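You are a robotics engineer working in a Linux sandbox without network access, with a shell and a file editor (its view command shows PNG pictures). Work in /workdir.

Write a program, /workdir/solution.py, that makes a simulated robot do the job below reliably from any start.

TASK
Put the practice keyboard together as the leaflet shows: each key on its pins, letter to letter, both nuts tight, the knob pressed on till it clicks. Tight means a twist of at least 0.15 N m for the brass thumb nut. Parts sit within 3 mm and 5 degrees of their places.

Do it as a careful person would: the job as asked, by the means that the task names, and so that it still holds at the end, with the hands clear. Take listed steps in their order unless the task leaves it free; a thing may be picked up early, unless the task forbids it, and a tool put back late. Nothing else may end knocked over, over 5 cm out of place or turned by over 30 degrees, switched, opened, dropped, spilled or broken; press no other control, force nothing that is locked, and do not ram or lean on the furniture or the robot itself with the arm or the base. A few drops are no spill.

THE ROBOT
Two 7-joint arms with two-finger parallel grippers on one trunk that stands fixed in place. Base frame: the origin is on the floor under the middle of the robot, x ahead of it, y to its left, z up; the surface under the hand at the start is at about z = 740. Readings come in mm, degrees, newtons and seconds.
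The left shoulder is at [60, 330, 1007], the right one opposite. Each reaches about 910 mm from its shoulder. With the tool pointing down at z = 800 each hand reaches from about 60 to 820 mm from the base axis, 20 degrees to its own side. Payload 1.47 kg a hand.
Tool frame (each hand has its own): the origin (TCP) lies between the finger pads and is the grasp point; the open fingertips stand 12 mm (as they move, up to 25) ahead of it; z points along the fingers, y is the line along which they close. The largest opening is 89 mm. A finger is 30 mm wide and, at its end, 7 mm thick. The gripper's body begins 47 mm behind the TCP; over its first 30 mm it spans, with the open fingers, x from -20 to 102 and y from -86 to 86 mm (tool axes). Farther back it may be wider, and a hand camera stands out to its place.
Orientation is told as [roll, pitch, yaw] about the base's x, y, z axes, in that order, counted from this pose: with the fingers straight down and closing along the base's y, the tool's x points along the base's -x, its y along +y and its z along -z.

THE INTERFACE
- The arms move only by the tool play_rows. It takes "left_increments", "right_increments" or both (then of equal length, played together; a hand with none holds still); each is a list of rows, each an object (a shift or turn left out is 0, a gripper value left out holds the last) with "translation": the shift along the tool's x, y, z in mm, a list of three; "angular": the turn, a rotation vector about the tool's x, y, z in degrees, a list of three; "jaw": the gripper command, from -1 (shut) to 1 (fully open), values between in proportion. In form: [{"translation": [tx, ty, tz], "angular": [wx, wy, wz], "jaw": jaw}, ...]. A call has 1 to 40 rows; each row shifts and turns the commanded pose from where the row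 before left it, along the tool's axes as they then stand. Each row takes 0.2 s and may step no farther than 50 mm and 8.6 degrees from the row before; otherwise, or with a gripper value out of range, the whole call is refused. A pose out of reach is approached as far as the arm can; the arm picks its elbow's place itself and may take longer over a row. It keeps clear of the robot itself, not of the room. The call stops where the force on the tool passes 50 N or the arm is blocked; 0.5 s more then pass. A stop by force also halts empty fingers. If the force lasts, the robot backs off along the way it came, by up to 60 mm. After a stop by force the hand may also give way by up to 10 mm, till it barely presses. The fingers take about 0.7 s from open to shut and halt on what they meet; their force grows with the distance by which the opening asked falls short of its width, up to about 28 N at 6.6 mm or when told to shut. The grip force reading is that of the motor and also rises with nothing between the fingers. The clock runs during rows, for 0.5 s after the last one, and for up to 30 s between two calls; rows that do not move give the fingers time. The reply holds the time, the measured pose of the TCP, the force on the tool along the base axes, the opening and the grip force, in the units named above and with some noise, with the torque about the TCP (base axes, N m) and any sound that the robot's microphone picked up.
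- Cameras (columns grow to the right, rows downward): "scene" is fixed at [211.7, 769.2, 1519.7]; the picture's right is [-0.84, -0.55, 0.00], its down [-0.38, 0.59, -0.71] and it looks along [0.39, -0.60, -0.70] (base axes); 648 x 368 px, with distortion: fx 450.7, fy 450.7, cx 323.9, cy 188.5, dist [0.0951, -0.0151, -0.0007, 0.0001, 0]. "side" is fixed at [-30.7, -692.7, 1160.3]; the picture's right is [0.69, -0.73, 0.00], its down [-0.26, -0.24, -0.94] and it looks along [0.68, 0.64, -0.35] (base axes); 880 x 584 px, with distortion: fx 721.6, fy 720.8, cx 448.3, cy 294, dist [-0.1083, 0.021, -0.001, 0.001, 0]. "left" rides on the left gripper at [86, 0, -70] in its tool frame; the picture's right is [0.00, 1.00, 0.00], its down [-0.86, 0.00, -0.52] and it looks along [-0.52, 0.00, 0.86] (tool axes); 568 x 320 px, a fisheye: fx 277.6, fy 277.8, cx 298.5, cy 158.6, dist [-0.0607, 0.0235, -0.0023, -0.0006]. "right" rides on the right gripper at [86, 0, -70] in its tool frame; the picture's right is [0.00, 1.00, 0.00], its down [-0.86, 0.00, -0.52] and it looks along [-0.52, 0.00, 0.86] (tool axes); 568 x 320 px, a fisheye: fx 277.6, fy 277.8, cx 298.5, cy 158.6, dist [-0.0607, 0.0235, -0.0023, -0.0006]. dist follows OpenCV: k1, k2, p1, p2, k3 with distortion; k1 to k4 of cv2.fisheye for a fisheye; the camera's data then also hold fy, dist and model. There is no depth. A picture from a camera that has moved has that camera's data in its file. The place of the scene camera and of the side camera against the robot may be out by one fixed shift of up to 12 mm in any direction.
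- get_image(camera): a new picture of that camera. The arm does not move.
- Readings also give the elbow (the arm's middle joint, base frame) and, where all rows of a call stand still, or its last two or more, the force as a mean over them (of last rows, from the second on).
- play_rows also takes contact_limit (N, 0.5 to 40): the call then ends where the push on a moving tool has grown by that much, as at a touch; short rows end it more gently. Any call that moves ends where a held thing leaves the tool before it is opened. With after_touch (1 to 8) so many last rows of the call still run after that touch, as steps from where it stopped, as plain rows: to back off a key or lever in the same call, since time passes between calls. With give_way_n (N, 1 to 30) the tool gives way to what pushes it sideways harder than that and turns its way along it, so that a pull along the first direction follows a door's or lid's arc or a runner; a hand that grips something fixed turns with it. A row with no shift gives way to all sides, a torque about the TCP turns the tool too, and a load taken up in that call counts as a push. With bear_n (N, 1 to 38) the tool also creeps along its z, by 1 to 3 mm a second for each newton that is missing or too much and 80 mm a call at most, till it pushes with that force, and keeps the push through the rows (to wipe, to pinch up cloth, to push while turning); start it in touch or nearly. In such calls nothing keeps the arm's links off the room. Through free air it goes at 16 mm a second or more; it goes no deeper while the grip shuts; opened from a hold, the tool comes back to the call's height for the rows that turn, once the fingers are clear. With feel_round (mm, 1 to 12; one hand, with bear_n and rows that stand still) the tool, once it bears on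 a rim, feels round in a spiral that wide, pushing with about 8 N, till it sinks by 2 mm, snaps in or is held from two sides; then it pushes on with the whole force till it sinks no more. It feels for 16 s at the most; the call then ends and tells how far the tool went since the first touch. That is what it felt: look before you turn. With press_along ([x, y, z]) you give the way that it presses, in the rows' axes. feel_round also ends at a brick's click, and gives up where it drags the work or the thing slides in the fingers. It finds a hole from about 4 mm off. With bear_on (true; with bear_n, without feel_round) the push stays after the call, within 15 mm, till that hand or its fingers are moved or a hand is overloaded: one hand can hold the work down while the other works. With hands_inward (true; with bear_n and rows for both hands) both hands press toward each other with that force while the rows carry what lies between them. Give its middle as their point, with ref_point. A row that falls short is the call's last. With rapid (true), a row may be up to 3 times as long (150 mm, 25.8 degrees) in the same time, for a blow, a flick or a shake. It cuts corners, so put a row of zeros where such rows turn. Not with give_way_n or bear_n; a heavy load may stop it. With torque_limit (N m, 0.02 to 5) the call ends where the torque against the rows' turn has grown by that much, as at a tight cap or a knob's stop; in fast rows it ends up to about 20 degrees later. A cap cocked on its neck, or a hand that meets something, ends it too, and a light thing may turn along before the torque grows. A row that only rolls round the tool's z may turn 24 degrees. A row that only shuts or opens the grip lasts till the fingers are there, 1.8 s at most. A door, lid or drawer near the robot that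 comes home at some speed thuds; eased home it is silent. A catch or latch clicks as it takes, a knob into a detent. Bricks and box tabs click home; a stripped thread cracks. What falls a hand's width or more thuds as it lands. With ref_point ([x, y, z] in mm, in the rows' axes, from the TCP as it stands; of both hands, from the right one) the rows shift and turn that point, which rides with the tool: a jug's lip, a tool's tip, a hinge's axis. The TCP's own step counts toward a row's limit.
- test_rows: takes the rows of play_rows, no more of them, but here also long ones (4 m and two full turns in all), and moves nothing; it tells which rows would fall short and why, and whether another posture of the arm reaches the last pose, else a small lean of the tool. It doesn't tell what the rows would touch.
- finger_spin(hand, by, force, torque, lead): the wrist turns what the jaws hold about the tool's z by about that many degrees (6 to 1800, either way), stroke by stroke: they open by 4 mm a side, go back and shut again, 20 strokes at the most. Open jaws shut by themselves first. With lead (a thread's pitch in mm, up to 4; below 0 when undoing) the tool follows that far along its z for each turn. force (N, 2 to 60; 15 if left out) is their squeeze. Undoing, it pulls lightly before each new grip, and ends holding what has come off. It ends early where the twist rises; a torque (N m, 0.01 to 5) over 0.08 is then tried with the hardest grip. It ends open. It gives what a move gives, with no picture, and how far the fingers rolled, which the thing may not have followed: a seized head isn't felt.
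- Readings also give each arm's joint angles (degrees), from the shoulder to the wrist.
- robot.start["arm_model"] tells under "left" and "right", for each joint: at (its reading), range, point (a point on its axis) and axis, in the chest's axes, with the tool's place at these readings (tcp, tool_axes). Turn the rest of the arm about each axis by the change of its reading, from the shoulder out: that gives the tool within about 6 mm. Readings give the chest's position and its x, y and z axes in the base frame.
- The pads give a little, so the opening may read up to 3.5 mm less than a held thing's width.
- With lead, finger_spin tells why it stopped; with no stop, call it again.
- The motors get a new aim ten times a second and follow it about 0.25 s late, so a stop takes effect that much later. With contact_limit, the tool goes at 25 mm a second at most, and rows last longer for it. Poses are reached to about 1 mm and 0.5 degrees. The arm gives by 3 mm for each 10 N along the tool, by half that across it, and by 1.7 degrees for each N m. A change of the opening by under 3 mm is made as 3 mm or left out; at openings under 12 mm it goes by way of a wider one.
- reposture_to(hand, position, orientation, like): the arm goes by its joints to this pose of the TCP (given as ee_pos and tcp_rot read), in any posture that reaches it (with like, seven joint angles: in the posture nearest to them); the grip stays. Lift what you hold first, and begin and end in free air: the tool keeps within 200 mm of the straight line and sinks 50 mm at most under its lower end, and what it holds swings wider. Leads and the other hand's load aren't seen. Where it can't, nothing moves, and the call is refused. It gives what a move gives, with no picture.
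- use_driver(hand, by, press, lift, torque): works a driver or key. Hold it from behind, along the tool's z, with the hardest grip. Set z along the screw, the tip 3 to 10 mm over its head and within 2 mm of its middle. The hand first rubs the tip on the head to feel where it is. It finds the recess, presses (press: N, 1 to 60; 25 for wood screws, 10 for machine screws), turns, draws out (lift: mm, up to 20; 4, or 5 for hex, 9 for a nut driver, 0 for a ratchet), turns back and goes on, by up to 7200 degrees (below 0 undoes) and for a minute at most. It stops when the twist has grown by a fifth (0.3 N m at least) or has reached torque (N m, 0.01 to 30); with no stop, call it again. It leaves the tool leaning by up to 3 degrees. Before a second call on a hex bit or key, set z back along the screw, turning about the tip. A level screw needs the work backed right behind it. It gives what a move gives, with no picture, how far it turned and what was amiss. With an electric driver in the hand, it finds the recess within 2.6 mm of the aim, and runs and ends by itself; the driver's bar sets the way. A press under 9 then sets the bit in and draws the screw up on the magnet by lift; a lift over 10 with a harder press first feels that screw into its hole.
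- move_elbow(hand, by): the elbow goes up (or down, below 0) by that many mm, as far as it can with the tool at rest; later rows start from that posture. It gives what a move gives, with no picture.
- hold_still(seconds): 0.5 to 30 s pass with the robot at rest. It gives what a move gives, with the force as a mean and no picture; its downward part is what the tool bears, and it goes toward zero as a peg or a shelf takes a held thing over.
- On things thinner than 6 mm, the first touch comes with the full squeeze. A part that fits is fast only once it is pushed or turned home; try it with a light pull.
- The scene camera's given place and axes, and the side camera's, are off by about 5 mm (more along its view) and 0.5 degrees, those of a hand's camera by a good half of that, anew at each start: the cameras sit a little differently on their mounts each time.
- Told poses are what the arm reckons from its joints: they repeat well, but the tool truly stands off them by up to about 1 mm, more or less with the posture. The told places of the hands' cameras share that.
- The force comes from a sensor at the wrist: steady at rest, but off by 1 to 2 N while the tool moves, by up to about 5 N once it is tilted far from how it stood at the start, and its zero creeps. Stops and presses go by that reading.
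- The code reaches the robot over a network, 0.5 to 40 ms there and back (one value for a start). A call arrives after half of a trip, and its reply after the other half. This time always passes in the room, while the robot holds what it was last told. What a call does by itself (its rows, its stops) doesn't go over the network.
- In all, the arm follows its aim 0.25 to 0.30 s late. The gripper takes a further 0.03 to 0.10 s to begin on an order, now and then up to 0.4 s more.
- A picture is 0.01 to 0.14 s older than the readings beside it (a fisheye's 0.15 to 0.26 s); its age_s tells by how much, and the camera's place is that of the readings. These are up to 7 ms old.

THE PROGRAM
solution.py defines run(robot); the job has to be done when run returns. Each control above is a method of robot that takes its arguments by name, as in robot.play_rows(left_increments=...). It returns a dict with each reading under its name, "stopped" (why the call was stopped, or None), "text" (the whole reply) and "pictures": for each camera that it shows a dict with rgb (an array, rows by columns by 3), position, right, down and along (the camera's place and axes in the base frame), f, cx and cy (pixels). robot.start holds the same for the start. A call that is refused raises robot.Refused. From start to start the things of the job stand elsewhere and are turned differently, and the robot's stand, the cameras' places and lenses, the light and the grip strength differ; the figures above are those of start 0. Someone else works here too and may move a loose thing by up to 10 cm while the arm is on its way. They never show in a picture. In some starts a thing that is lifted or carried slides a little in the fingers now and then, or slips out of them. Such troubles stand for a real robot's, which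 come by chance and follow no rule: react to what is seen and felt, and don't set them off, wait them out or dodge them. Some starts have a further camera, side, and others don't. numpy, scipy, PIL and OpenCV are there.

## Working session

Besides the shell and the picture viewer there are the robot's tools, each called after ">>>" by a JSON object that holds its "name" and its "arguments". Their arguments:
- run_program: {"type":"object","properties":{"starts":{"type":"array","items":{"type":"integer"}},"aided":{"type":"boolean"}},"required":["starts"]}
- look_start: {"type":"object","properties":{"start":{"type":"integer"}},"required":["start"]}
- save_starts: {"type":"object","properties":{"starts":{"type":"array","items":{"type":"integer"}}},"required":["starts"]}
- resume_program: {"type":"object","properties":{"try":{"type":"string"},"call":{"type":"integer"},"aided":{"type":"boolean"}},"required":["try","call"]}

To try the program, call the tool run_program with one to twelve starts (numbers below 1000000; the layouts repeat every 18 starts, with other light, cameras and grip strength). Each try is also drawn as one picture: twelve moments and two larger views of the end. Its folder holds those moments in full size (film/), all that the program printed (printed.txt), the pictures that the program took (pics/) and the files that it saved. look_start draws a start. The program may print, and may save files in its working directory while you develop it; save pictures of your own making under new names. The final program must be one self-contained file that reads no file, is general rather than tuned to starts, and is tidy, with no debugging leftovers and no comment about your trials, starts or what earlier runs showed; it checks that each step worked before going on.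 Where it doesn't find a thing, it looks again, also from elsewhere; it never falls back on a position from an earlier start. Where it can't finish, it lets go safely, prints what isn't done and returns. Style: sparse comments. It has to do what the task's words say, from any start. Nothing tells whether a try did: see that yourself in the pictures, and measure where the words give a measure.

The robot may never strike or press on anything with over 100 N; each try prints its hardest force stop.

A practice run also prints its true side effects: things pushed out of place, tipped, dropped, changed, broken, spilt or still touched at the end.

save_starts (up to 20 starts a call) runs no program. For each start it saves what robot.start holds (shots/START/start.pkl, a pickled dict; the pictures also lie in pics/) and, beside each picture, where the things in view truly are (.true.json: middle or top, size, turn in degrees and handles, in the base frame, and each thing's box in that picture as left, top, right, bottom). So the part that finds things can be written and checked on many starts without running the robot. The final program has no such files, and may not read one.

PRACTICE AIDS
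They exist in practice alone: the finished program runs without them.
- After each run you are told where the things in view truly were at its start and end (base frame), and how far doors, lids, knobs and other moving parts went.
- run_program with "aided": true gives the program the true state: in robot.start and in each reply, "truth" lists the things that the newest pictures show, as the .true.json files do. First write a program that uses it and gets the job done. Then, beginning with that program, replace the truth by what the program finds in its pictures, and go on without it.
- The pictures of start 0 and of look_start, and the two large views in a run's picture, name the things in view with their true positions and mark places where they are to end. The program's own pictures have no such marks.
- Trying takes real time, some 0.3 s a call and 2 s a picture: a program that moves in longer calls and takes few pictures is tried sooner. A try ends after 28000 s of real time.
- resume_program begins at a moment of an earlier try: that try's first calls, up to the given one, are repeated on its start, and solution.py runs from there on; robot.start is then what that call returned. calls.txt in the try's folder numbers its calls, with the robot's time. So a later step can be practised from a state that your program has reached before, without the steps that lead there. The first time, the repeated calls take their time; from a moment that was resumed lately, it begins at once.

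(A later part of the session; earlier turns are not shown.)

>>> {"name": "run_program", "arguments": {"starts": [168,169,170,171,172,173,174,175,176,177,178,179]}}

```text
start 168: the program ran to its end; ended at 1305 s after 660 calls; force stops 0; side effects: none; picture: runs/035_start168/film.png
truly, at the start (base frame, mm): low c piano key middle [751.0, 290.0, 748.0], turned -75.0 degrees; black piano key middle [634.0, 404.0, 753.0], turned -17.0 degrees; note d piano key middle [653.0, -324.0, 748.0], turned 97.0 degrees; black piano key middle [448.0, -136.0, 753.0], turned 4.0 degrees; note e piano key middle [552.0, 562.0, 748.0], turned 64.0 degrees; note f piano key middle [852.0, -321.0, 748.0], turned -33.0 degrees; black piano key middle [358.0, -139.0, 753.0], turned 52.0 degrees; note g piano key middle [517.0, 341.0, 748.0], turned -81.0 degrees; black piano key middle [760.0, 518.0, 753.0], turned -83.0 degrees; note a piano key middle [394.0, 19.0, 748.0], turned -137.0 degrees; black piano key middle [517.0, -159.0, 753.0], turned 180.0 degrees; note b piano key middle [792.0, 415.0, 748.0], turned -74.0 degrees; high c piano key middle [445.0, 475.0, 748.0], turned 97.0 degrees; top panel middle [770.0, 80.0, 746.0], turned -91.0 degrees; brass thumb nut middle [827.0, 71.0, 748.0], turned -171.0 degrees; brass thumb nut middle [682.0, -181.0, 748.0], turned 148.0 degrees
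truly, at the end (base frame, mm): low c piano key middle [625.0, 149.0, 770.0], turned -89.0 degrees; black piano key middle [650.0, 139.0, 775.0], turned -90.0 degrees; note d piano key middle [625.0, 125.0, 770.0], turned -89.0 degrees; black piano key middle [651.0, 70.0, 775.0], turned -90.0 degrees; note e piano key middle [625.0, 101.0, 770.0], turned -90.0 degrees; note f piano key middle [625.0, 77.0, 770.0], turned -90.0 degrees; black piano key middle [651.0, 43.0, 775.0], turned -89.0 degrees; note g piano key middle [625.0, 54.0, 770.0], turned -90.0 degrees; black piano key middle [650.0, 111.0, 775.0], turned -90.0 degrees; note a piano key middle [625.0, 31.0, 770.0], turned -90.0 degrees; black piano key middle [650.0, 16.0, 775.0], turned -89.0 degrees; note b piano key middle [626.0, 7.0, 770.0], turned -90.0 degrees; high c piano key middle [626.0, -16.0, 770.0], turned -90.0 degrees; top panel middle [690.0, 90.0, 785.0], turned -90.0 degrees; brass thumb nut middle [688.0, 226.0, 799.0], turned -14.0 degrees; brass thumb nut middle [690.0, -46.0, 799.0], turned 153.0 degrees
Setback with the B: the left arm was stopped: stopped in row 6 (left hand): the held thing left the tool; the commanded pose is now the measured one
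Setback with the top panel: the left arm was stopped: stopped in row 4 (left hand): the held thing left the tool; the commanded pose is now the measured one
The keyboard is together.

start 169: the program ran to its end; ended at 1105 s after 571 calls; force stops 0; side effects: none; picture: runs/035_start169/film.png
truly, at the start (base frame, mm): low c piano key middle [723.0, 284.0, 748.0], turned -89.0 degrees; black piano key middle [501.0, 237.0, 753.0], turned -83.0 degrees; note d piano key middle [770.0, -361.0, 748.0], turned -127.0 degrees; black piano key middle [377.0, 73.0, 753.0], turned -75.0 degrees; note e piano key middle [381.0, 428.0, 748.0], turned -120.0 degrees; note f piano key middle [698.0, -210.0, 748.0], turned -88.0 degrees; black piano key middle [482.0, -376.0, 753.0], turned -59.0 degrees; note g piano key middle [554.0, 358.0, 748.0], turned 122.0 degrees; black piano key middle [704.0, 493.0, 753.0], turned 39.0 degrees; note a piano key middle [576.0, -219.0, 748.0], turned 7.0 degrees; black piano key middle [692.0, -155.0, 753.0], turned -104.0 degrees; note b piano key middle [841.0, 350.0, 748.0], turned 84.0 degrees; high c piano key middle [703.0, 230.0, 748.0], turned -100.0 degrees; top panel middle [735.0, 30.0, 746.0], turned -88.0 degrees; brass thumb nut middle [511.0, -176.0, 748.0], turned 45.0 degrees; brass thumb nut middle [533.0, -440.0, 748.0], turned 3.0 degrees
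truly, at the end (base frame, mm): low c piano key middle [574.0, 99.0, 770.0], turned -90.0 degrees; black piano key middle [599.0, 90.0, 775.0], turned -90.0 degrees; note d piano key middle [574.0, 75.0, 770.0], turned -90.0 degrees; black piano key middle [599.0, 61.0, 775.0], turned -90.0 degrees; note e piano key middle [574.0, 52.0, 770.0], turned -90.0 degrees; note f piano key middle [574.0, 28.0, 770.0], turned -90.0 degrees; black piano key middle [599.0, -7.0, 775.0], turned -89.0 degrees; note g piano key middle [575.0, 5.0, 770.0], turned -90.0 degrees; black piano key middle [599.0, 20.0, 775.0], turned -90.0 degrees; note a piano key middle [575.0, -19.0, 770.0], turned -90.0 degrees; black piano key middle [599.0, -34.0, 775.0], turned -90.0 degrees; note b piano key middle [575.0, -42.0, 770.0], turned -90.0 degrees; high c piano key middle [575.0, -66.0, 770.0], turned -90.0 degrees; top panel middle [638.0, 41.0, 785.0], turned -90.0 degrees; brass thumb nut middle [639.0, -95.0, 799.0], turned 20.0 degrees; brass thumb nut middle [637.0, 177.0, 799.0], turned -171.0 degrees
The keyboard is together.

start 170: the program ran to its end; ended at 1212 s after 633 calls; force stops 0; side effects: none; picture: runs/035_start170/film.png
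truly, at the start (base frame, mm): low c piano key middle [700.0, 353.0, 748.0], turned -91.0 degrees; black piano key middle [545.0, 282.0, 753.0], turned -93.0 degrees; note d piano key middle [433.0, -223.0, 748.0], turned -92.0 degrees; black piano key middle [879.0, -256.0, 753.0], turned -114.0 degrees; note e piano key middle [523.0, 422.0, 748.0], turned -67.0 degrees; note f piano key middle [706.0, -193.0, 748.0], turned 74.0 degrees; black piano key middle [459.0, -286.0, 753.0], turned -85.0 degrees; note g piano key middle [486.0, 340.0, 748.0], turned -83.0 degrees; black piano key middle [363.0, 201.0, 753.0], turned 147.0 degrees; note a piano key middle [504.0, -150.0, 748.0], turned -116.0 degrees; black piano key middle [609.0, -273.0, 753.0], turned -77.0 degrees; note b piano key middle [759.0, 409.0, 748.0], turned -85.0 degrees; high c piano key middle [696.0, 305.0, 748.0], turned -88.0 degrees; top panel middle [745.0, 59.0, 746.0], turned -93.0 degrees; brass thumb nut middle [403.0, 64.0, 748.0], turned -145.0 degrees; brass thumb nut middle [663.0, -338.0, 748.0], turned -179.0 degrees
truly, at the end (base frame, mm): low c piano key middle [574.0, 149.0, 770.0], turned -90.0 degrees; black piano key middle [599.0, 111.0, 775.0], turned -90.0 degrees; note d piano key middle [574.0, 125.0, 770.0], turned -89.0 degrees; black piano key middle [600.0, 70.0, 775.0], turned -89.0 degrees; note e piano key middle [574.0, 101.0, 770.0], turned -89.0 degrees; note f piano key middle [574.0, 78.0, 770.0], turned -90.0 degrees; black piano key middle [600.0, 42.0, 775.0], turned -90.0 degrees; note g piano key middle [574.0, 55.0, 770.0], turned -89.0 degrees; black piano key middle [598.0, 139.0, 775.0], turned -89.0 degrees; note a piano key middle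 [575.0, 31.0, 770.0], turned -90.0 degrees; black piano key middle [599.0, 16.0, 775.0], turned -89.0 degrees; note b piano key middle [575.0, 8.0, 770.0], turned -90.0 degrees; high c piano key middle [575.0, -16.0, 770.0], turned -90.0 degrees; top panel middle [638.0, 91.0, 785.0], turned -90.0 degrees; brass thumb nut middle [639.0, -46.0, 799.0], turned -37.0 degrees; brass thumb nut middle [638.0, 226.0, 799.0], turned -127.0 degrees
Setback with the top panel: the fingers missed the top panel
The keyboard is together.

start 171: the program ran to its end; ended at 1207 s after 621 calls; force stops 0; side effects: none; picture: runs/035_start171/film.png
truly, at the start (base frame, mm): low c piano key middle [592.0, 419.0, 748.0], turned -22.0 degrees; black piano key middle [432.0, 106.0, 753.0], turned -163.0 degrees; note d piano key middle [518.0, -222.0, 748.0], turned -85.0 degrees; black piano key middle [579.0, -153.0, 753.0], turned -109.0 degrees; note e piano key middle [493.0, 489.0, 748.0], turned -176.0 degrees; note f piano key middle [771.0, -228.0, 748.0], turned 89.0 degrees; black piano key middle [719.0, -359.0, 753.0], turned 61.0 degrees; note g piano key middle [367.0, 208.0, 748.0], turned -99.0 degrees; black piano key middle [684.0, 598.0, 753.0], turned -62.0 degrees; note a piano key middle [426.0, -158.0, 748.0], turned -77.0 degrees; black piano key middle [661.0, -254.0, 753.0], turned 2.0 degrees; note b piano key middle [749.0, 451.0, 748.0], turned -172.0 degrees; high c piano key middle [639.0, 308.0, 748.0], turned -97.0 degrees; top panel middle [715.0, 119.0, 746.0], turned -92.0 degrees; brass thumb nut middle [796.0, -297.0, 748.0], turned 98.0 degrees; brass thumb nut middle [735.0, -283.0, 748.0], turned 12.0 degrees
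truly, at the end (base frame, mm): low c piano key middle [574.0, 148.0, 770.0], turned -90.0 degrees; black piano key middle [599.0, 110.0, 775.0], turned -90.0 degrees; note d piano key middle [574.0, 124.0, 770.0], turned -90.0 degrees; black piano key middle [599.0, 15.0, 775.0], turned -90.0 degrees; note e piano key middle [574.0, 101.0, 770.0], turned -90.0 degrees; note f piano key middle [574.0, 77.0, 770.0], turned -90.0 degrees; black piano key middle [599.0, 69.0, 775.0], turned -90.0 degrees; note g piano key middle [574.0, 54.0, 770.0], turned -90.0 degrees; black piano key middle [599.0, 139.0, 775.0], turned -90.0 degrees; note a piano key middle [574.0, 30.0, 770.0], turned -90.0 degrees; black piano key middle [599.0, 42.0, 775.0], turned -90.0 degrees; note b piano key middle [574.0, 7.0, 770.0], turned -90.0 degrees; high c piano key middle [574.0, -17.0, 770.0], turned -90.0 degrees; top panel middle [638.0, 90.0, 785.0], turned -90.0 degrees; brass thumb nut middle [638.0, 225.0, 799.0], turned -91.0 degrees; brass thumb nut middle [638.0, -47.0, 799.0], turned 13.0 degrees
Setback with the F: the right arm was stopped: stopped in row 6 (right hand): the held thing left the tool; the commanded pose is now the measured one
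Setback with the B: the left arm was stopped: stopped in row 5 (left hand): the held thing left the tool; the commanded pose is now the measured one
The keyboard is together.

start 172: the program ran to its end; ended at 1170 s after 582 calls; force stops 0; side effects: none; picture: runs/035_start172/film.png
truly, at the start (base frame, mm): low c piano key middle [679.0, 340.0, 748.0], turned -92.0 degrees; black piano key middle [418.0, 348.0, 753.0], turned -81.0 degrees; note d piano key middle [467.0, -178.0, 748.0], turned 49.0 degrees; black piano key middle [395.0, -292.0, 753.0], turned -73.0 degrees; note e piano key middle [533.0, 402.0, 748.0], turned -89.0 degrees; note f piano key middle [801.0, -316.0, 748.0], turned -156.0 degrees; black piano key middle [609.0, -365.0, 753.0], turned -119.0 degrees; note g piano key middle [453.0, 555.0, 748.0], turned -134.0 degrees; black piano key middle [529.0, 301.0, 753.0], turned -89.0 degrees; note a piano key middle [425.0, 215.0, 748.0], turned -16.0 degrees; black piano key middle [418.0, -21.0, 753.0], turned 16.0 degrees; note b piano key middle [656.0, 478.0, 748.0], turned -68.0 degrees; high c piano key middle [696.0, 289.0, 748.0], turned -87.0 degrees; top panel middle [737.0, 102.0, 746.0], turned -100.0 degrees; brass thumb nut middle [628.0, -117.0, 748.0], turned -6.0 degrees; brass thumb nut middle [894.0, -157.0, 748.0], turned -14.0 degrees
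truly, at the end (base frame, mm): low c piano key middle [574.0, 148.0, 770.0], turned -89.0 degrees; black piano key middle [599.0, 112.0, 775.0], turned -90.0 degrees; note d piano key middle [574.0, 125.0, 770.0], turned -90.0 degrees; black piano key middle [599.0, 70.0, 775.0], turned -90.0 degrees; note e piano key middle [574.0, 102.0, 770.0], turned -90.0 degrees; note f piano key middle [574.0, 78.0, 770.0], turned -90.0 degrees; black piano key middle [599.0, 16.0, 775.0], turned -90.0 degrees; note g piano key middle [574.0, 55.0, 770.0], turned -90.0 degrees; black piano key middle [599.0, 140.0, 775.0], turned -90.0 degrees; note a piano key middle [575.0, 32.0, 770.0], turned -90.0 degrees; black piano key middle [599.0, 43.0, 775.0], turned -90.0 degrees; note b piano key middle [575.0, 8.0, 770.0], turned -89.0 degrees; high c piano key middle [575.0, -16.0, 770.0], turned -90.0 degrees; top panel middle [639.0, 91.0, 785.0], turned -90.0 degrees; brass thumb nut middle [639.0, -45.0, 799.0], turned -2.0 degrees; brass thumb nut middle [638.0, 227.0, 799.0], turned 92.0 degrees
Setback with the E: the fingers missed the E
The keyboard is together.

start 173: the program ran to its end; ended at 1521 s after 811 calls; force stops 0; side effects: none; picture: runs/035_start173/film.png
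truly, at the start (base frame, mm): low c piano key middle [688.0, 352.0, 748.0], turned -88.0 degrees; black piano key middle [351.0, 220.0, 753.0], turned 71.0 degrees; note d piano key middle [402.0, -108.0, 748.0], turned -86.0 degrees; black piano key middle [365.0, -61.0, 753.0], turned 81.0 degrees; note e piano key middle [510.0, 551.0, 748.0], turned 108.0 degrees; note f piano key middle [732.0, -248.0, 748.0], turned -74.0 degrees; black piano key middle [464.0, -240.0, 753.0], turned -157.0 degrees; note g piano key middle [477.0, 385.0, 748.0], turned 93.0 degrees; black piano key middle [627.0, 467.0, 753.0], turned 109.0 degrees; note a piano key middle [576.0, -126.0, 748.0], turned -66.0 degrees; black piano key middle [727.0, -181.0, 753.0], turned 95.0 degrees; note b piano key middle [807.0, 502.0, 748.0], turned 156.0 degrees; high c piano key middle [678.0, 289.0, 748.0], turned -99.0 degrees; top panel middle [733.0, 76.0, 746.0], turned -95.0 degrees; brass thumb nut middle [412.0, 2.0, 748.0], turned 154.0 degrees; brass thumb nut middle [572.0, -294.0, 748.0], turned 34.0 degrees
truly, at the end (base frame, mm): low c piano key middle [575.0, 149.0, 770.0], turned -90.0 degrees; black piano key middle [599.0, 140.0, 775.0], turned -89.0 degrees; note d piano key middle [575.0, 126.0, 770.0], turned -90.0 degrees; black piano key middle [600.0, 71.0, 775.0], turned -90.0 degrees; note e piano key middle [575.0, 102.0, 770.0], turned -90.0 degrees; note f piano key middle [575.0, 79.0, 770.0], turned -90.0 degrees; black piano key middle [600.0, 17.0, 775.0], turned -90.0 degrees; note g piano key middle [575.0, 56.0, 770.0], turned -90.0 degrees; black piano key middle [600.0, 112.0, 775.0], turned -90.0 degrees; note a piano key middle [575.0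, 32.0, 770.0], turned -90.0 degrees; black piano key middle [600.0, 44.0, 775.0], turned -90.0 degrees; note b piano key middle [575.0, 9.0, 770.0], turned -90.0 degrees; high c piano key middle [575.0, -15.0, 770.0], turned -90.0 degrees; top panel middle [638.0, 92.0, 785.0], turned -90.0 degrees; brass thumb nut middle [639.0, -44.0, 799.0], turned -98.0 degrees; brass thumb nut middle [638.0, 228.0, 799.0], turned -98.0 degrees
Setback with the black key: the right arm was stopped: stopped in row 5 (right hand): the held thing left the tool; the commanded pose is now the measured one
Setback with the black key: the right arm was stopped: stopped in row 5 (right hand): the held thing left the tool; the commanded pose is now the measured one
Setback with the low C: the left arm was stopped: stopped in row 6 (left hand): the held thing left the tool; the commanded pose is now the measured one
Setback with the F: the right arm was stopped: stopped in row 7 (right hand): the held thing left the tool; the commanded pose is now the measured one
Setback with the nut: the left arm was stopped: stopped in row 5 (left hand): the held thing left the tool; the commanded pose is now the measured one
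The keyboard is together.

start 174: the program ran to its end; ended at 1157 s after 580 calls; force stops 0; side effects: none; picture: runs/035_start174/film.png
truly, at the start (base frame, mm): low c piano key middle [540.0, 626.0, 748.0], turned -53.0 degrees; black piano key middle [409.0, 338.0, 753.0], turned -7.0 degrees; note d piano key middle [705.0, -148.0, 748.0], turned -57.0 degrees; black piano key middle [416.0, 13.0, 753.0], turned 117.0 degrees; note e piano key middle [574.0, 505.0, 748.0], turned -86.0 degrees; note f piano key middle [692.0, -14.0, 748.0], turned -96.0 degrees; black piano key middle [538.0, -152.0, 753.0], turned -151.0 degrees; note g piano key middle [575.0, 449.0, 748.0], turned -90.0 degrees; black piano key middle [642.0, 594.0, 753.0], turned 14.0 degrees; note a piano key middle [577.0, -65.0, 748.0], turned -93.0 degrees; black piano key middle [538.0, -253.0, 753.0], turned 68.0 degrees; note b piano key middle [850.0, 448.0, 748.0], turned -75.0 degrees; high c piano key middle [658.0, 388.0, 748.0], turned 93.0 degrees; top panel middle [767.0, 177.0, 746.0], turned -87.0 degrees; brass thumb nut middle [824.0, -214.0, 748.0], turned -83.0 degrees; brass thumb nut middle [415.0, -69.0, 748.0], turned 58.0 degrees
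truly, at the end (base frame, mm): low c piano key middle [623.0, 249.0, 770.0], turned -91.0 degrees; black piano key middle [646.0, 143.0, 775.0], turned -91.0 degrees; note d piano key middle [623.0, 226.0, 770.0], turned -91.0 degrees; black piano key middle [645.0, 116.0, 775.0], turned -90.0 degrees; note e piano key middle [622.0, 202.0, 770.0], turned -91.0 degrees; note f piano key middle [622.0, 178.0, 770.0], turned -91.0 degrees; black piano key middle [647.0, 211.0, 775.0], turned -91.0 degrees; note g piano key middle [621.0, 155.0, 770.0], turned -91.0 degrees; black piano key middle [646.0, 170.0, 775.0], turned -90.0 degrees; note a piano key middle [621.0, 132.0, 770.0], turned -91.0 degrees; black piano key middle [648.0, 239.0, 775.0], turned -91.0 degrees; note b piano key middle [621.0, 108.0, 770.0], turned -91.0 degrees; high c piano key middle [621.0, 85.0, 770.0], turned -91.0 degrees; top panel middle [686.0, 190.0, 785.0], turned -91.0 degrees; brass thumb nut middle [688.0, 326.0, 799.0], turned -38.0 degrees; brass thumb nut middle [684.0, 54.0, 799.0], turned 67.0 degrees
The keyboard is together.

start 175: the program ran to its end; ended at 1069 s after 533 calls; force stops 0; side effects: none; picture: runs/035_start175/film.png
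truly, at the start (base frame, mm): low c piano key middle [700.0, 305.0, 748.0], turned -98.0 degrees; black piano key middle [553.0, 475.0, 753.0], turned -87.0 degrees; note d piano key middle [827.0, -276.0, 748.0], turned 104.0 degrees; black piano key middle [672.0, -135.0, 753.0], turned 85.0 degrees; note e piano key middle [397.0, 414.0, 748.0], turned 64.0 degrees; note f piano key middle [523.0, -167.0, 748.0], turned -104.0 degrees; black piano key middle [516.0, -342.0, 753.0], turned -48.0 degrees; note g piano key middle [464.0, 293.0, 748.0], turned -60.0 degrees; black piano key middle [680.0, 517.0, 753.0], turned 135.0 degrees; note a piano key middle [474.0, -250.0, 748.0], turned -88.0 degrees; black piano key middle [633.0, -224.0, 753.0], turned -89.0 degrees; note b piano key middle [659.0, 371.0, 748.0], turned -82.0 degrees; high c piano key middle [686.0, 232.0, 748.0], turned -90.0 degrees; top panel middle [722.0, 53.0, 746.0], turned -91.0 degrees; brass thumb nut middle [654.0, -281.0, 748.0], turned -52.0 degrees; brass thumb nut middle [754.0, -129.0, 748.0], turned -174.0 degrees
truly, at the end (base frame, mm): low c piano key middle [575.0, 98.0, 770.0], turned -90.0 degrees; black piano key middle [599.0, 61.0, 775.0], turned -90.0 degrees; note d piano key middle [574.0, 75.0, 770.0], turned -90.0 degrees; black piano key middle [599.0, -8.0, 775.0], turned -90.0 degrees; note e piano key middle [575.0, 51.0, 770.0], turned -90.0 degrees; note f piano key middle [574.0, 28.0, 770.0], turned -90.0 degrees; black piano key middle [599.0, -35.0, 775.0], turned -90.0 degrees; note g piano key middle [574.0, 4.0, 770.0], turned -90.0 degrees; black piano key middle [600.0, 89.0, 775.0], turned -90.0 degrees; note a piano key middle [575.0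, -20.0, 770.0], turned -90.0 degrees; black piano key middle [599.0, 19.0, 775.0], turned -91.0 degrees; note b piano key middle [574.0, -43.0, 770.0], turned -90.0 degrees; high c piano key middle [574.0, -66.0, 770.0], turned -90.0 degrees; top panel middle [640.0, 40.0, 785.0], turned -90.0 degrees; brass thumb nut middle [639.0, -96.0, 799.0], turned -49.0 degrees; brass thumb nut middle [639.0, 176.0, 799.0], turned -20.0 degrees
The keyboard is together.

start 176: the program ran to its end; ended at 1082 s after 558 calls; force stops 0; side effects: none; picture: runs/035_start176/film.png
truly, at the start (base frame, mm): low c piano key middle [607.0, 387.0, 748.0], turned -21.0 degrees; black piano key middle [451.0, 434.0, 753.0], turned 150.0 degrees; note d piano key middle [474.0, -203.0, 748.0], turned -72.0 degrees; black piano key middle [378.0, 15.0, 753.0], turned 166.0 degrees; note e piano key middle [376.0, 164.0, 748.0], turned 8.0 degrees; note f piano key middle [795.0, -114.0, 748.0], turned -58.0 degrees; black piano key middle [602.0, -64.0, 753.0], turned -75.0 degrees; note g piano key middle [709.0, 376.0, 748.0], turned -11.0 degrees; black piano key middle [435.0, 542.0, 753.0], turned 123.0 degrees; note a piano key middle [473.0, -134.0, 748.0], turned 88.0 degrees; black piano key middle [516.0, -308.0, 753.0], turned -97.0 degrees; note b piano key middle [847.0, 471.0, 748.0], turned -102.0 degrees; high c piano key middle [641.0, 512.0, 748.0], turned -92.0 degrees; top panel middle [733.0, 105.0, 746.0], turned 95.0 degrees; brass thumb nut middle [711.0, -230.0, 748.0], turned -125.0 degrees; brass thumb nut middle [658.0, -224.0, 748.0], turned -2.0 degrees
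truly, at the end (base frame, mm): low c piano key middle [573.0, 198.0, 770.0], turned -90.0 degrees; black piano key middle [598.0, 189.0, 775.0], turned -90.0 degrees; note d piano key middle [573.0, 175.0, 770.0], turned -90.0 degrees; black piano key middle [599.0, 66.0, 775.0], turned -90.0 degrees; note e piano key middle [574.0, 151.0, 770.0], turned -90.0 degrees; note f piano key middle [573.0, 128.0, 770.0], turned -90.0 degrees; black piano key middle [598.0, 93.0, 775.0], turned -90.0 degrees; note g piano key middle [573.0, 105.0, 770.0], turned -90.0 degrees; black piano key middle [598.0, 161.0, 775.0], turned -90.0 degrees; note a piano key middle [573.0, 81.0, 770.0], turned -90.0 degrees; black piano key middle [598.0, 119.0, 775.0], turned -89.0 degrees; note b piano key middle [573.0, 57.0, 770.0], turned -90.0 degrees; high c piano key middle [573.0, 34.0, 770.0], turned -90.0 degrees; top panel middle [637.0, 141.0, 785.0], turned 90.0 degrees; brass thumb nut middle [638.0, 276.0, 799.0], turned -78.0 degrees; brass thumb nut middle [637.0, 4.0, 799.0], turned -6.0 degrees
The keyboard is together.

start 177: the program ran to its end; ended at 1224 s after 616 calls; force stops 0; side effects: none; picture: runs/035_start177/film.png
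truly, at the start (base frame, mm): low c piano key middle [708.0, 357.0, 748.0], turned -95.0 degrees; black piano key middle [417.0, 70.0, 753.0], turned 115.0 degrees; note d piano key middle [553.0, -106.0, 748.0], turned 89.0 degrees; black piano key middle [644.0, -239.0, 753.0], turned 96.0 degrees; note e piano key middle [471.0, 427.0, 748.0], turned -72.0 degrees; note f piano key middle [753.0, -315.0, 748.0], turned -5.0 degrees; black piano key middle [654.0, -385.0, 753.0], turned 106.0 degrees; note g piano key middle [420.0, 288.0, 748.0], turned -82.0 degrees; black piano key middle [537.0, 572.0, 753.0], turned -113.0 degrees; note a piano key middle [498.0, -214.0, 748.0], turned 67.0 degrees; black piano key middle [717.0, -153.0, 753.0], turned -76.0 degrees; note b piano key middle [678.0, 446.0, 748.0], turned -85.0 degrees; high c piano key middle [674.0, 297.0, 748.0], turned 88.0 degrees; top panel middle [731.0, 96.0, 746.0], turned -81.0 degrees; brass thumb nut middle [606.0, -187.0, 748.0], turned 5.0 degrees; brass thumb nut middle [364.0, -229.0, 748.0], turned -109.0 degrees
truly, at the end (base frame, mm): low c piano key middle [574.0, 148.0, 770.0], turned -90.0 degrees; black piano key middle [599.0, 110.0, 775.0], turned -90.0 degrees; note d piano key middle [574.0, 124.0, 770.0], turned -90.0 degrees; black piano key middle [600.0, 16.0, 775.0], turned -89.0 degrees; note e piano key middle [574.0, 101.0, 770.0], turned -90.0 degrees; note f piano key middle [574.0, 77.0, 770.0], turned -90.0 degrees; black piano key middle [599.0, 43.0, 775.0], turned -90.0 degrees; note g piano key middle [574.0, 54.0, 770.0], turned -90.0 degrees; black piano key middle [599.0, 138.0, 775.0], turned -90.0 degrees; note a piano key middle [574.0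, 31.0, 770.0], turned -90.0 degrees; black piano key middle [599.0, 69.0, 775.0], turned -90.0 degrees; note b piano key middle [574.0, 7.0, 770.0], turned -90.0 degrees; high c piano key middle [574.0, -16.0, 770.0], turned -90.0 degrees; top panel middle [639.0, 90.0, 785.0], turned -90.0 degrees; brass thumb nut middle [639.0, -46.0, 799.0], turned 8.0 degrees; brass thumb nut middle [638.0, 226.0, 799.0], turned -85.0 degrees
Setback with the D: the fingers missed the D
The keyboard is together.

start 178: the program ran to its end; ended at 1057 s after 510 calls; force stops 0; side effects: none; picture: runs/035_start178/film.png
truly, at the start (base frame, mm): low c piano key middle [702.0, 357.0, 748.0], turned -80.0 degrees; black piano key middle [374.0, 195.0, 753.0], turned -159.0 degrees; note d piano key middle [699.0, -160.0, 748.0], turned 173.0 degrees; black piano key middle [427.0, 53.0, 753.0], turned 0.0 degrees; note e piano key middle [647.0, 478.0, 748.0], turned -6.0 degrees; note f piano key middle [554.0, -361.0, 748.0], turned 109.0 degrees; black piano key middle [701.0, -302.0, 753.0], turned 114.0 degrees; note g piano key middle [467.0, 371.0, 748.0], turned -93.0 degrees; black piano key middle [589.0, 583.0, 753.0], turned 95.0 degrees; note a piano key middle [356.0, 36.0, 748.0], turned -3.0 degrees; black piano key middle [446.0, -163.0, 753.0], turned 118.0 degrees; note b piano key middle [775.0, 511.0, 748.0], turned -163.0 degrees; high c piano key middle [695.0, 284.0, 748.0], turned -85.0 degrees; top panel middle [744.0, 83.0, 746.0], turned -85.0 degrees; brass thumb nut middle [627.0, -182.0, 748.0], turned -155.0 degrees; brass thumb nut middle [418.0, -260.0, 748.0], turned 151.0 degrees
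truly, at the end (base frame, mm): low c piano key middle [574.0, 148.0, 770.0], turned -90.0 degrees; black piano key middle [600.0, 111.0, 775.0], turned -90.0 degrees; note d piano key middle [574.0, 125.0, 770.0], turned -90.0 degrees; black piano key middle [600.0, 69.0, 775.0], turned -90.0 degrees; note e piano key middle [574.0, 101.0, 770.0], turned -90.0 degrees; note f piano key middle [574.0, 78.0, 770.0], turned -90.0 degrees; black piano key middle [599.0, 43.0, 775.0], turned -90.0 degrees; note g piano key middle [575.0, 54.0, 770.0], turned -90.0 degrees; black piano key middle [599.0, 139.0, 775.0], turned -90.0 degrees; note a piano key middle [575.0, 31.0, 770.0], turned -90.0 degrees; black piano key middle [600.0, 16.0, 775.0], turned -90.0 degrees; note b piano key middle [575.0, 7.0, 770.0], turned -90.0 degrees; high c piano key middle [575.0, -16.0, 770.0], turned -90.0 degrees; top panel middle [639.0, 90.0, 785.0], turned -90.0 degrees; brass thumb nut middle [639.0, -46.0, 799.0], turned -152.0 degrees; brass thumb nut middle [639.0, 226.0, 799.0], turned -178.0 degrees
The keyboard is together.

start 179: the program ran to its end; ended at 1143 s after 568 calls; force stops 0; side effects: none; picture: runs/035_start179/film.png
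truly, at the start (base frame, mm): low c piano key middle [782.0, 306.0, 748.0], turned 78.0 degrees; black piano key middle [408.0, 25.0, 753.0], turned 26.0 degrees; note d piano key middle [385.0, -305.0, 748.0], turned 109.0 degrees; black piano key middle [608.0, -143.0, 753.0], turned 106.0 degrees; note e piano key middle [605.0, 449.0, 748.0], turned -90.0 degrees; note f piano key middle [815.0, -270.0, 748.0], turned -72.0 degrees; black piano key middle [577.0, -290.0, 753.0], turned -70.0 degrees; note g piano key middle [505.0, 351.0, 748.0], turned 97.0 degrees; black piano key middle [392.0, 192.0, 753.0], turned -12.0 degrees; note a piano key middle [397.0, -129.0, 748.0], turned -51.0 degrees; black piano key middle [733.0, -141.0, 753.0], turned 90.0 degrees; note b piano key middle [753.0, 468.0, 748.0], turned -162.0 degrees; high c piano key middle [616.0, 284.0, 748.0], turned -85.0 degrees; top panel middle [744.0, 58.0, 746.0], turned -87.0 degrees; brass thumb nut middle [597.0, -196.0, 748.0], turned -30.0 degrees; brass thumb nut middle [613.0, -395.0, 748.0], turned -108.0 degrees
truly, at the end (base frame, mm): low c piano key middle [575.0, 97.0, 770.0], turned -90.0 degrees; black piano key middle [600.0, 19.0, 775.0], turned -90.0 degrees; note d piano key middle [575.0, 74.0, 770.0], turned -90.0 degrees; black piano key middle [599.0, -8.0, 775.0], turned -90.0 degrees; note e piano key middle [574.0, 50.0, 770.0], turned -90.0 degrees; note f piano key middle [575.0, 27.0, 770.0], turned -90.0 degrees; black piano key middle [599.0, -35.0, 775.0], turned -90.0 degrees; note g piano key middle [575.0, 4.0, 770.0], turned -90.0 degrees; black piano key middle [599.0, 88.0, 775.0], turned -90.0 degrees; note a piano key middle [574.0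, -20.0, 770.0], turned -90.0 degrees; black piano key middle [600.0, 59.0, 775.0], turned -90.0 degrees; note b piano key middle [574.0, -43.0, 770.0], turned -90.0 degrees; high c piano key middle [574.0, -67.0, 770.0], turned -90.0 degrees; top panel middle [639.0, 40.0, 785.0], turned -90.0 degrees; brass thumb nut middle [639.0, -97.0, 799.0], turned -66.0 degrees; brass thumb nut middle [639.0, 175.0, 799.0], turned 49.0 degrees
Setback with the F: the fingers missed the F
The keyboard is together.
```

```bash
cd /workdir/runs; grep -h spun 035_*/log.txt | head -60; cd /workdir/dev; ls; cat final.py; wc -l p*.py
```

```text
[564 930] spun [ -0.75   1.01  -3.9   -0.31  -0.96 160.52] 35.7 None [':', '760.0', 'strokes:', '6']
[566 979] spun [  -0.65    0.91    1.8    -0.67   -0.27 -158.98] 35.1 None [':', '760.0', 'strokes:', '6']
[568 1025] spun [ -0.95   1.2   -0.6    1.01  -0.56 135.21] 35.7 the twist at the wrist rose to the torque asked for [':', '506.0', 'strokes:', '6']
[610 1153] spun [   0.03    0.88   -4.4     0.97    0.45 -144.26] 35.7 None [':', '760.0', 'strokes:', '6']
[612 1203] spun [   0.5     1.42    0.8    -0.53   -0.26 -104.46] 35.7 None [':', '760.0', 'strokes:', '6']
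[614 1249] spun [   0.47    0.79   -0.8     0.04   -0.29 -166.06] 35.7 the twist at the wrist rose to the torque asked for [':', '517.0', 'strokes:', '6']
[475 734] spun [  0.2   -1.08  -1.8    0.84  -1.01 160.61] 35.2 None [':', '760.0', 'strokes:', '6']
[476 782] spun [  -0.63   -0.71    0.4    -0.02    2.44 -159.06] 35.2 None [':', '760.0', 'strokes:', '6']
[478 828] spun [ -0.04  -1.29  -0.6    1.21   0.33 146.22] 35.6 the twist at the wrist rose to the torque asked for [':', '538.0', 'strokes:', '6']
[534 968] spun [  -0.28    3.18   -1.7     0.5     1.29 -140.17] 35.6 None [':', '760.0', 'strokes:', '6']
[535 1016] spun [  -0.55    3.41    1.9     1.11    1.52 -100.16] 36.4 None [':', '760.0', 'strokes:', '6']
[537 1061] spun [  -0.27    2.76    0.2     0.41    0.08 -156.67] 35.6 the twist at the wrist rose to the torque asked for [':', '517.0', 'strokes:', '6']
[526 801] spun [  -0.69    0.13   -4.3     0.33    0.55 -136.56] 35.5 None [':', '760.0', 'strokes:', '6']
[528 850] spun [ -0.29  -0.17   0.2    0.53  -0.59 -96.06] 35.5 None [':', '760.0', 'strokes:', '6']
[530 896] spun [  -0.59    0.33   -1.     -0.27   -0.06 -155.66] 35.5 the twist at the wrist rose to the torque asked for [':', '532.0', 'strokes:', '6']
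[578 1039] spun [ -0.61  -0.52  -3.1   -0.28   0.15 -19.83] 35.5 None [':', '760.0', 'strokes:', '5']
[580 1096] spun [  -0.02   -0.28   -0.4     0.43    0.8  -159.73] 35.5 None [':', '760.0', 'strokes:', '6']
[582 1142] spun [  0.45  -0.67  -0.9    0.59  -0.33 143.66] 35.5 the twist at the wrist rose to the torque asked for [':', '536.0', 'strokes:', '6']
[540 854] spun [  0.28  -0.94  -2.2    0.57   0.76 160.02] 35.5 None [':', '760.0', 'strokes:', '6']
[541 903] spun [  -0.1    -1.19   -0.2    -0.88   -1.45 -159.26] 36.4 None [':', '760.0', 'strokes:', '6']
[543 948] spun [ -0.05  -1.1   -1.2   -0.38   0.06 125.22] 35.5 the twist at the wrist rose to the torque asked for [':', '513.0', 'strokes:', '6']
[583 1066] spun [   0.36    0.23   -3.1     0.51    1.   -144.41] 35.5 None [':', '760.0', 'strokes:', '6']
[585 1115] spun [   0.46    0.26   -0.1    -0.29   -0.37 -103.81] 35.5 None [':', '760.0', 'strokes:', '6']
[587 1160] spun [   0.32    0.01   -1.3    -0.59   -0.79 -176.51] 35.5 the twist at the wrist rose to the torque asked for [':', '517.0', 'strokes:', '6']
[489 787] spun [  0.4   -0.35  -2.7    0.23  -0.33 160.74] 35.6 None [':', '760.0', 'strokes:', '6']
[491 837] spun [  -0.31   -0.17   -0.6    -0.04    1.   -159.25] 35.6 None [':', '760.0', 'strokes:', '6']
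[493 882] spun [ -0.01  -0.46  -0.4   -0.33  -0.15 137.94] 35.6 the twist at the wrist rose to the torque asked for [':', '513.0', 'strokes:', '6']
[535 1012] spun [  0.43  -0.15  -3.2   -0.61   0.   -19.67] 35.6 None [':', '760.0', 'strokes:', '5']
[537 1070] spun [   0.96    0.36   -0.2    -0.48    1.06 -158.86] 35.6 None [':', '760.0', 'strokes:', '6']
[539 1116] spun [  0.52   0.61  -0.1   -0.52  -0.62 136.93] 35.6 the twist at the wrist rose to the torque asked for [':', '527.0', 'strokes:', '6']
[617 962] spun [  -0.24   -1.48   -4.2     0.63   -0.62 -121.43] 36.5 None [':', '760.0', 'strokes:', '6']
[619 1012] spun [ -0.41  -1.22  -1.9    0.4   -0.2  -80.73] 35.5 None [':', '760.0', 'strokes:', '6']
[620 1057] spun [  -0.52   -0.83   -2.7     0.71   -0.43 -140.03] 35.5 the twist at the wrist rose to the torque asked for [':', '533.0', 'strokes:', '6']
[769 1368] spun [-1.61  0.68 -8.3   0.65  0.08 51.09] 35.5 None [':', '760.0', 'strokes:', '5']
[771 1425] spun [ -1.12   0.04  -3.3    0.09  -0.86 -88.31] 35.5 None [':', '760.0', 'strokes:', '6']
[773 1469] spun [  -1.5    -0.3    -1.9    -0.21   -0.33 -154.01] 35.5 the twist at the wrist rose to the torque asked for [':', '517.0', 'strokes:', '6']
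[478 762] spun [   3.84    1.72   -1.7     0.78    0.77 -115.68] 35.5 None [':', '760.0', 'strokes:', '6']
[479 812] spun [  3.73   1.31   1.6    1.63   1.06 -75.19] 35.2 None [':', '760.0', 'strokes:', '6']
[481 860] spun [  3.1    1.4   -0.5    0.25  -0.96 -18.98] 35.5 the twist at the wrist rose to the torque asked for [':', '608.0', 'strokes:', '6']
[526 995] spun [  0.1    0.42  -2.7    1.38   0.48 160.46] 36.0 None [':', '760.0', 'strokes:', '6']
[528 1046] spun [   0.35    0.85    0.7     0.15   -0.83 -159.23] 35.5 None [':', '760.0', 'strokes:', '6']
[530 1092] spun [  0.51   0.53  -1.2    0.17   0.08 142.86] 36.5 the twist at the wrist rose to the torque asked for [':', '515.0', 'strokes:', '6']
[431 656] spun [  0.01  -0.34  -2.     1.21  -0.5  160.03] 35.7 None [':', '760.0', 'strokes:', '6']
[432 706] spun [   0.27    0.09   -0.2    -1.36    1.19 -159.67] 35.7 None [':', '760.0', 'strokes:', '6']
[434 752] spun [  0.67  -0.61  -0.2   -0.06  -0.66 125.53] 35.7 the twist at the wrist rose to the torque asked for [':', '512.0', 'strokes:', '6']
[476 884] spun [   1.08    0.33   -4.6    -0.63   -1.33 -140.59] 35.7 None [':', '760.0', 'strokes:', '6']
[478 934] spun [  0.69   0.64   1.     0.27   1.27 -99.79] 35.3 None [':', '760.0', 'strokes:', '6']
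[480 980] spun [   1.17    0.77   -0.4     0.47   -0.2  -159.9 ] 35.7 the twist at the wrist rose to the torque asked for [':', '516.0', 'strokes:', '6']
[473 708] spun [  0.36  -0.81  -7.     0.68   0.6  160.14] 35.6 None [':', '760.0', 'strokes:', '6']
[475 759] spun [   0.14   -0.86   -3.     -0.53   -0.24 -159.35] 35.6 None [':', '760.0', 'strokes:', '6']
[477 804] spun [  0.26  -0.79  -3.5    0.85  -0.54 129.24] 35.6 the twist at the wrist rose to the torque asked for [':', '522.0', 'strokes:', '6']
[523 939] spun [  0.42   0.04  -2.7   -0.51  -0.01 -19.54] 35.6 None [':', '760.0', 'strokes:', '5']
[525 996] spun [   0.32    0.68   -0.     -0.67    1.31 -159.03] 35.6 None [':', '760.0', 'strokes:', '6']
[527 1040] spun [   0.43    0.27   -0.1    -0.02    0.3  -173.44] 35.6 the twist at the wrist rose to the torque asked for [':', '503.0', 'strokes:', '6']
[519 848] spun [  0.53   0.02  -4.2    0.05   0.28 161.2 ] 35.7 None [':', '760.0', 'strokes:', '6']
[521 898] spun [   0.66   -0.17    0.3     0.63   -0.31 -158.6 ] 35.7 None [':', '760.0', 'strokes:', '6']
[523 945] spun [  0.62  -0.03  -0.8   -0.45  -0.06 128.9 ] 35.7 the twist at the wrist rose to the torque asked for [':', '503.0', 'strokes:', '6']
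[567 1059] spun [  0.53   0.5   -3.    -0.2    0.03 -19.77] 35.7 None [':', '760.0', 'strokes:', '5']
[569 1117] spun [  -0.39    0.11   -0.4    -0.19    0.25 -159.17] 35.7 None [':', '760.0', 'strokes:', '6']
[571 1163] spun [  0.5    0.64  -0.6    0.75  -0.18 134.23] 35.7 the twist at the wrist rose to the torque asked for [':', '526.0', 'strokes:', '6']
ba.pkl
ba.py
bak
bak2
bak3
bak4
bak5
bak6
bak7
bases.pkl
brief.sh
dv.py
e1.py
e2.py
e3.py
e4.py
e5.py
ed.py
final.py
final_solution.py
fing.py
geo.py
harness.py
k1.py
mk.sh
mont.py
old_p5.txt
ov.py
p1_core.py
p2_fit.py
p3_parts.py
p4_plan.py
p5_job.py
sol.py
t_col.py
t_find.py
t_plan.py
vlib.py
x_base.py
x_drop.py
x_hand.py
x_nut.py
x_rec.py
xlib.py
import glob,re
s=''.join(open(f).read() for f in sorted(glob.glob('/workdir/dev/p[0-9]*.py')))
s=s.replace("        if not restore(job):  #dev\n            job.begin()","        job.begin()")
s=''.join(l for l in s.splitlines(True) if '#dev' not in l)
open('/workdir/dev/final_solution.py','w').write(s)
   448 p1_core.py
   220 p2_fit.py
   507 p3_parts.py
   388 p4_plan.py
   821 p5_job.py
  2384 total
```

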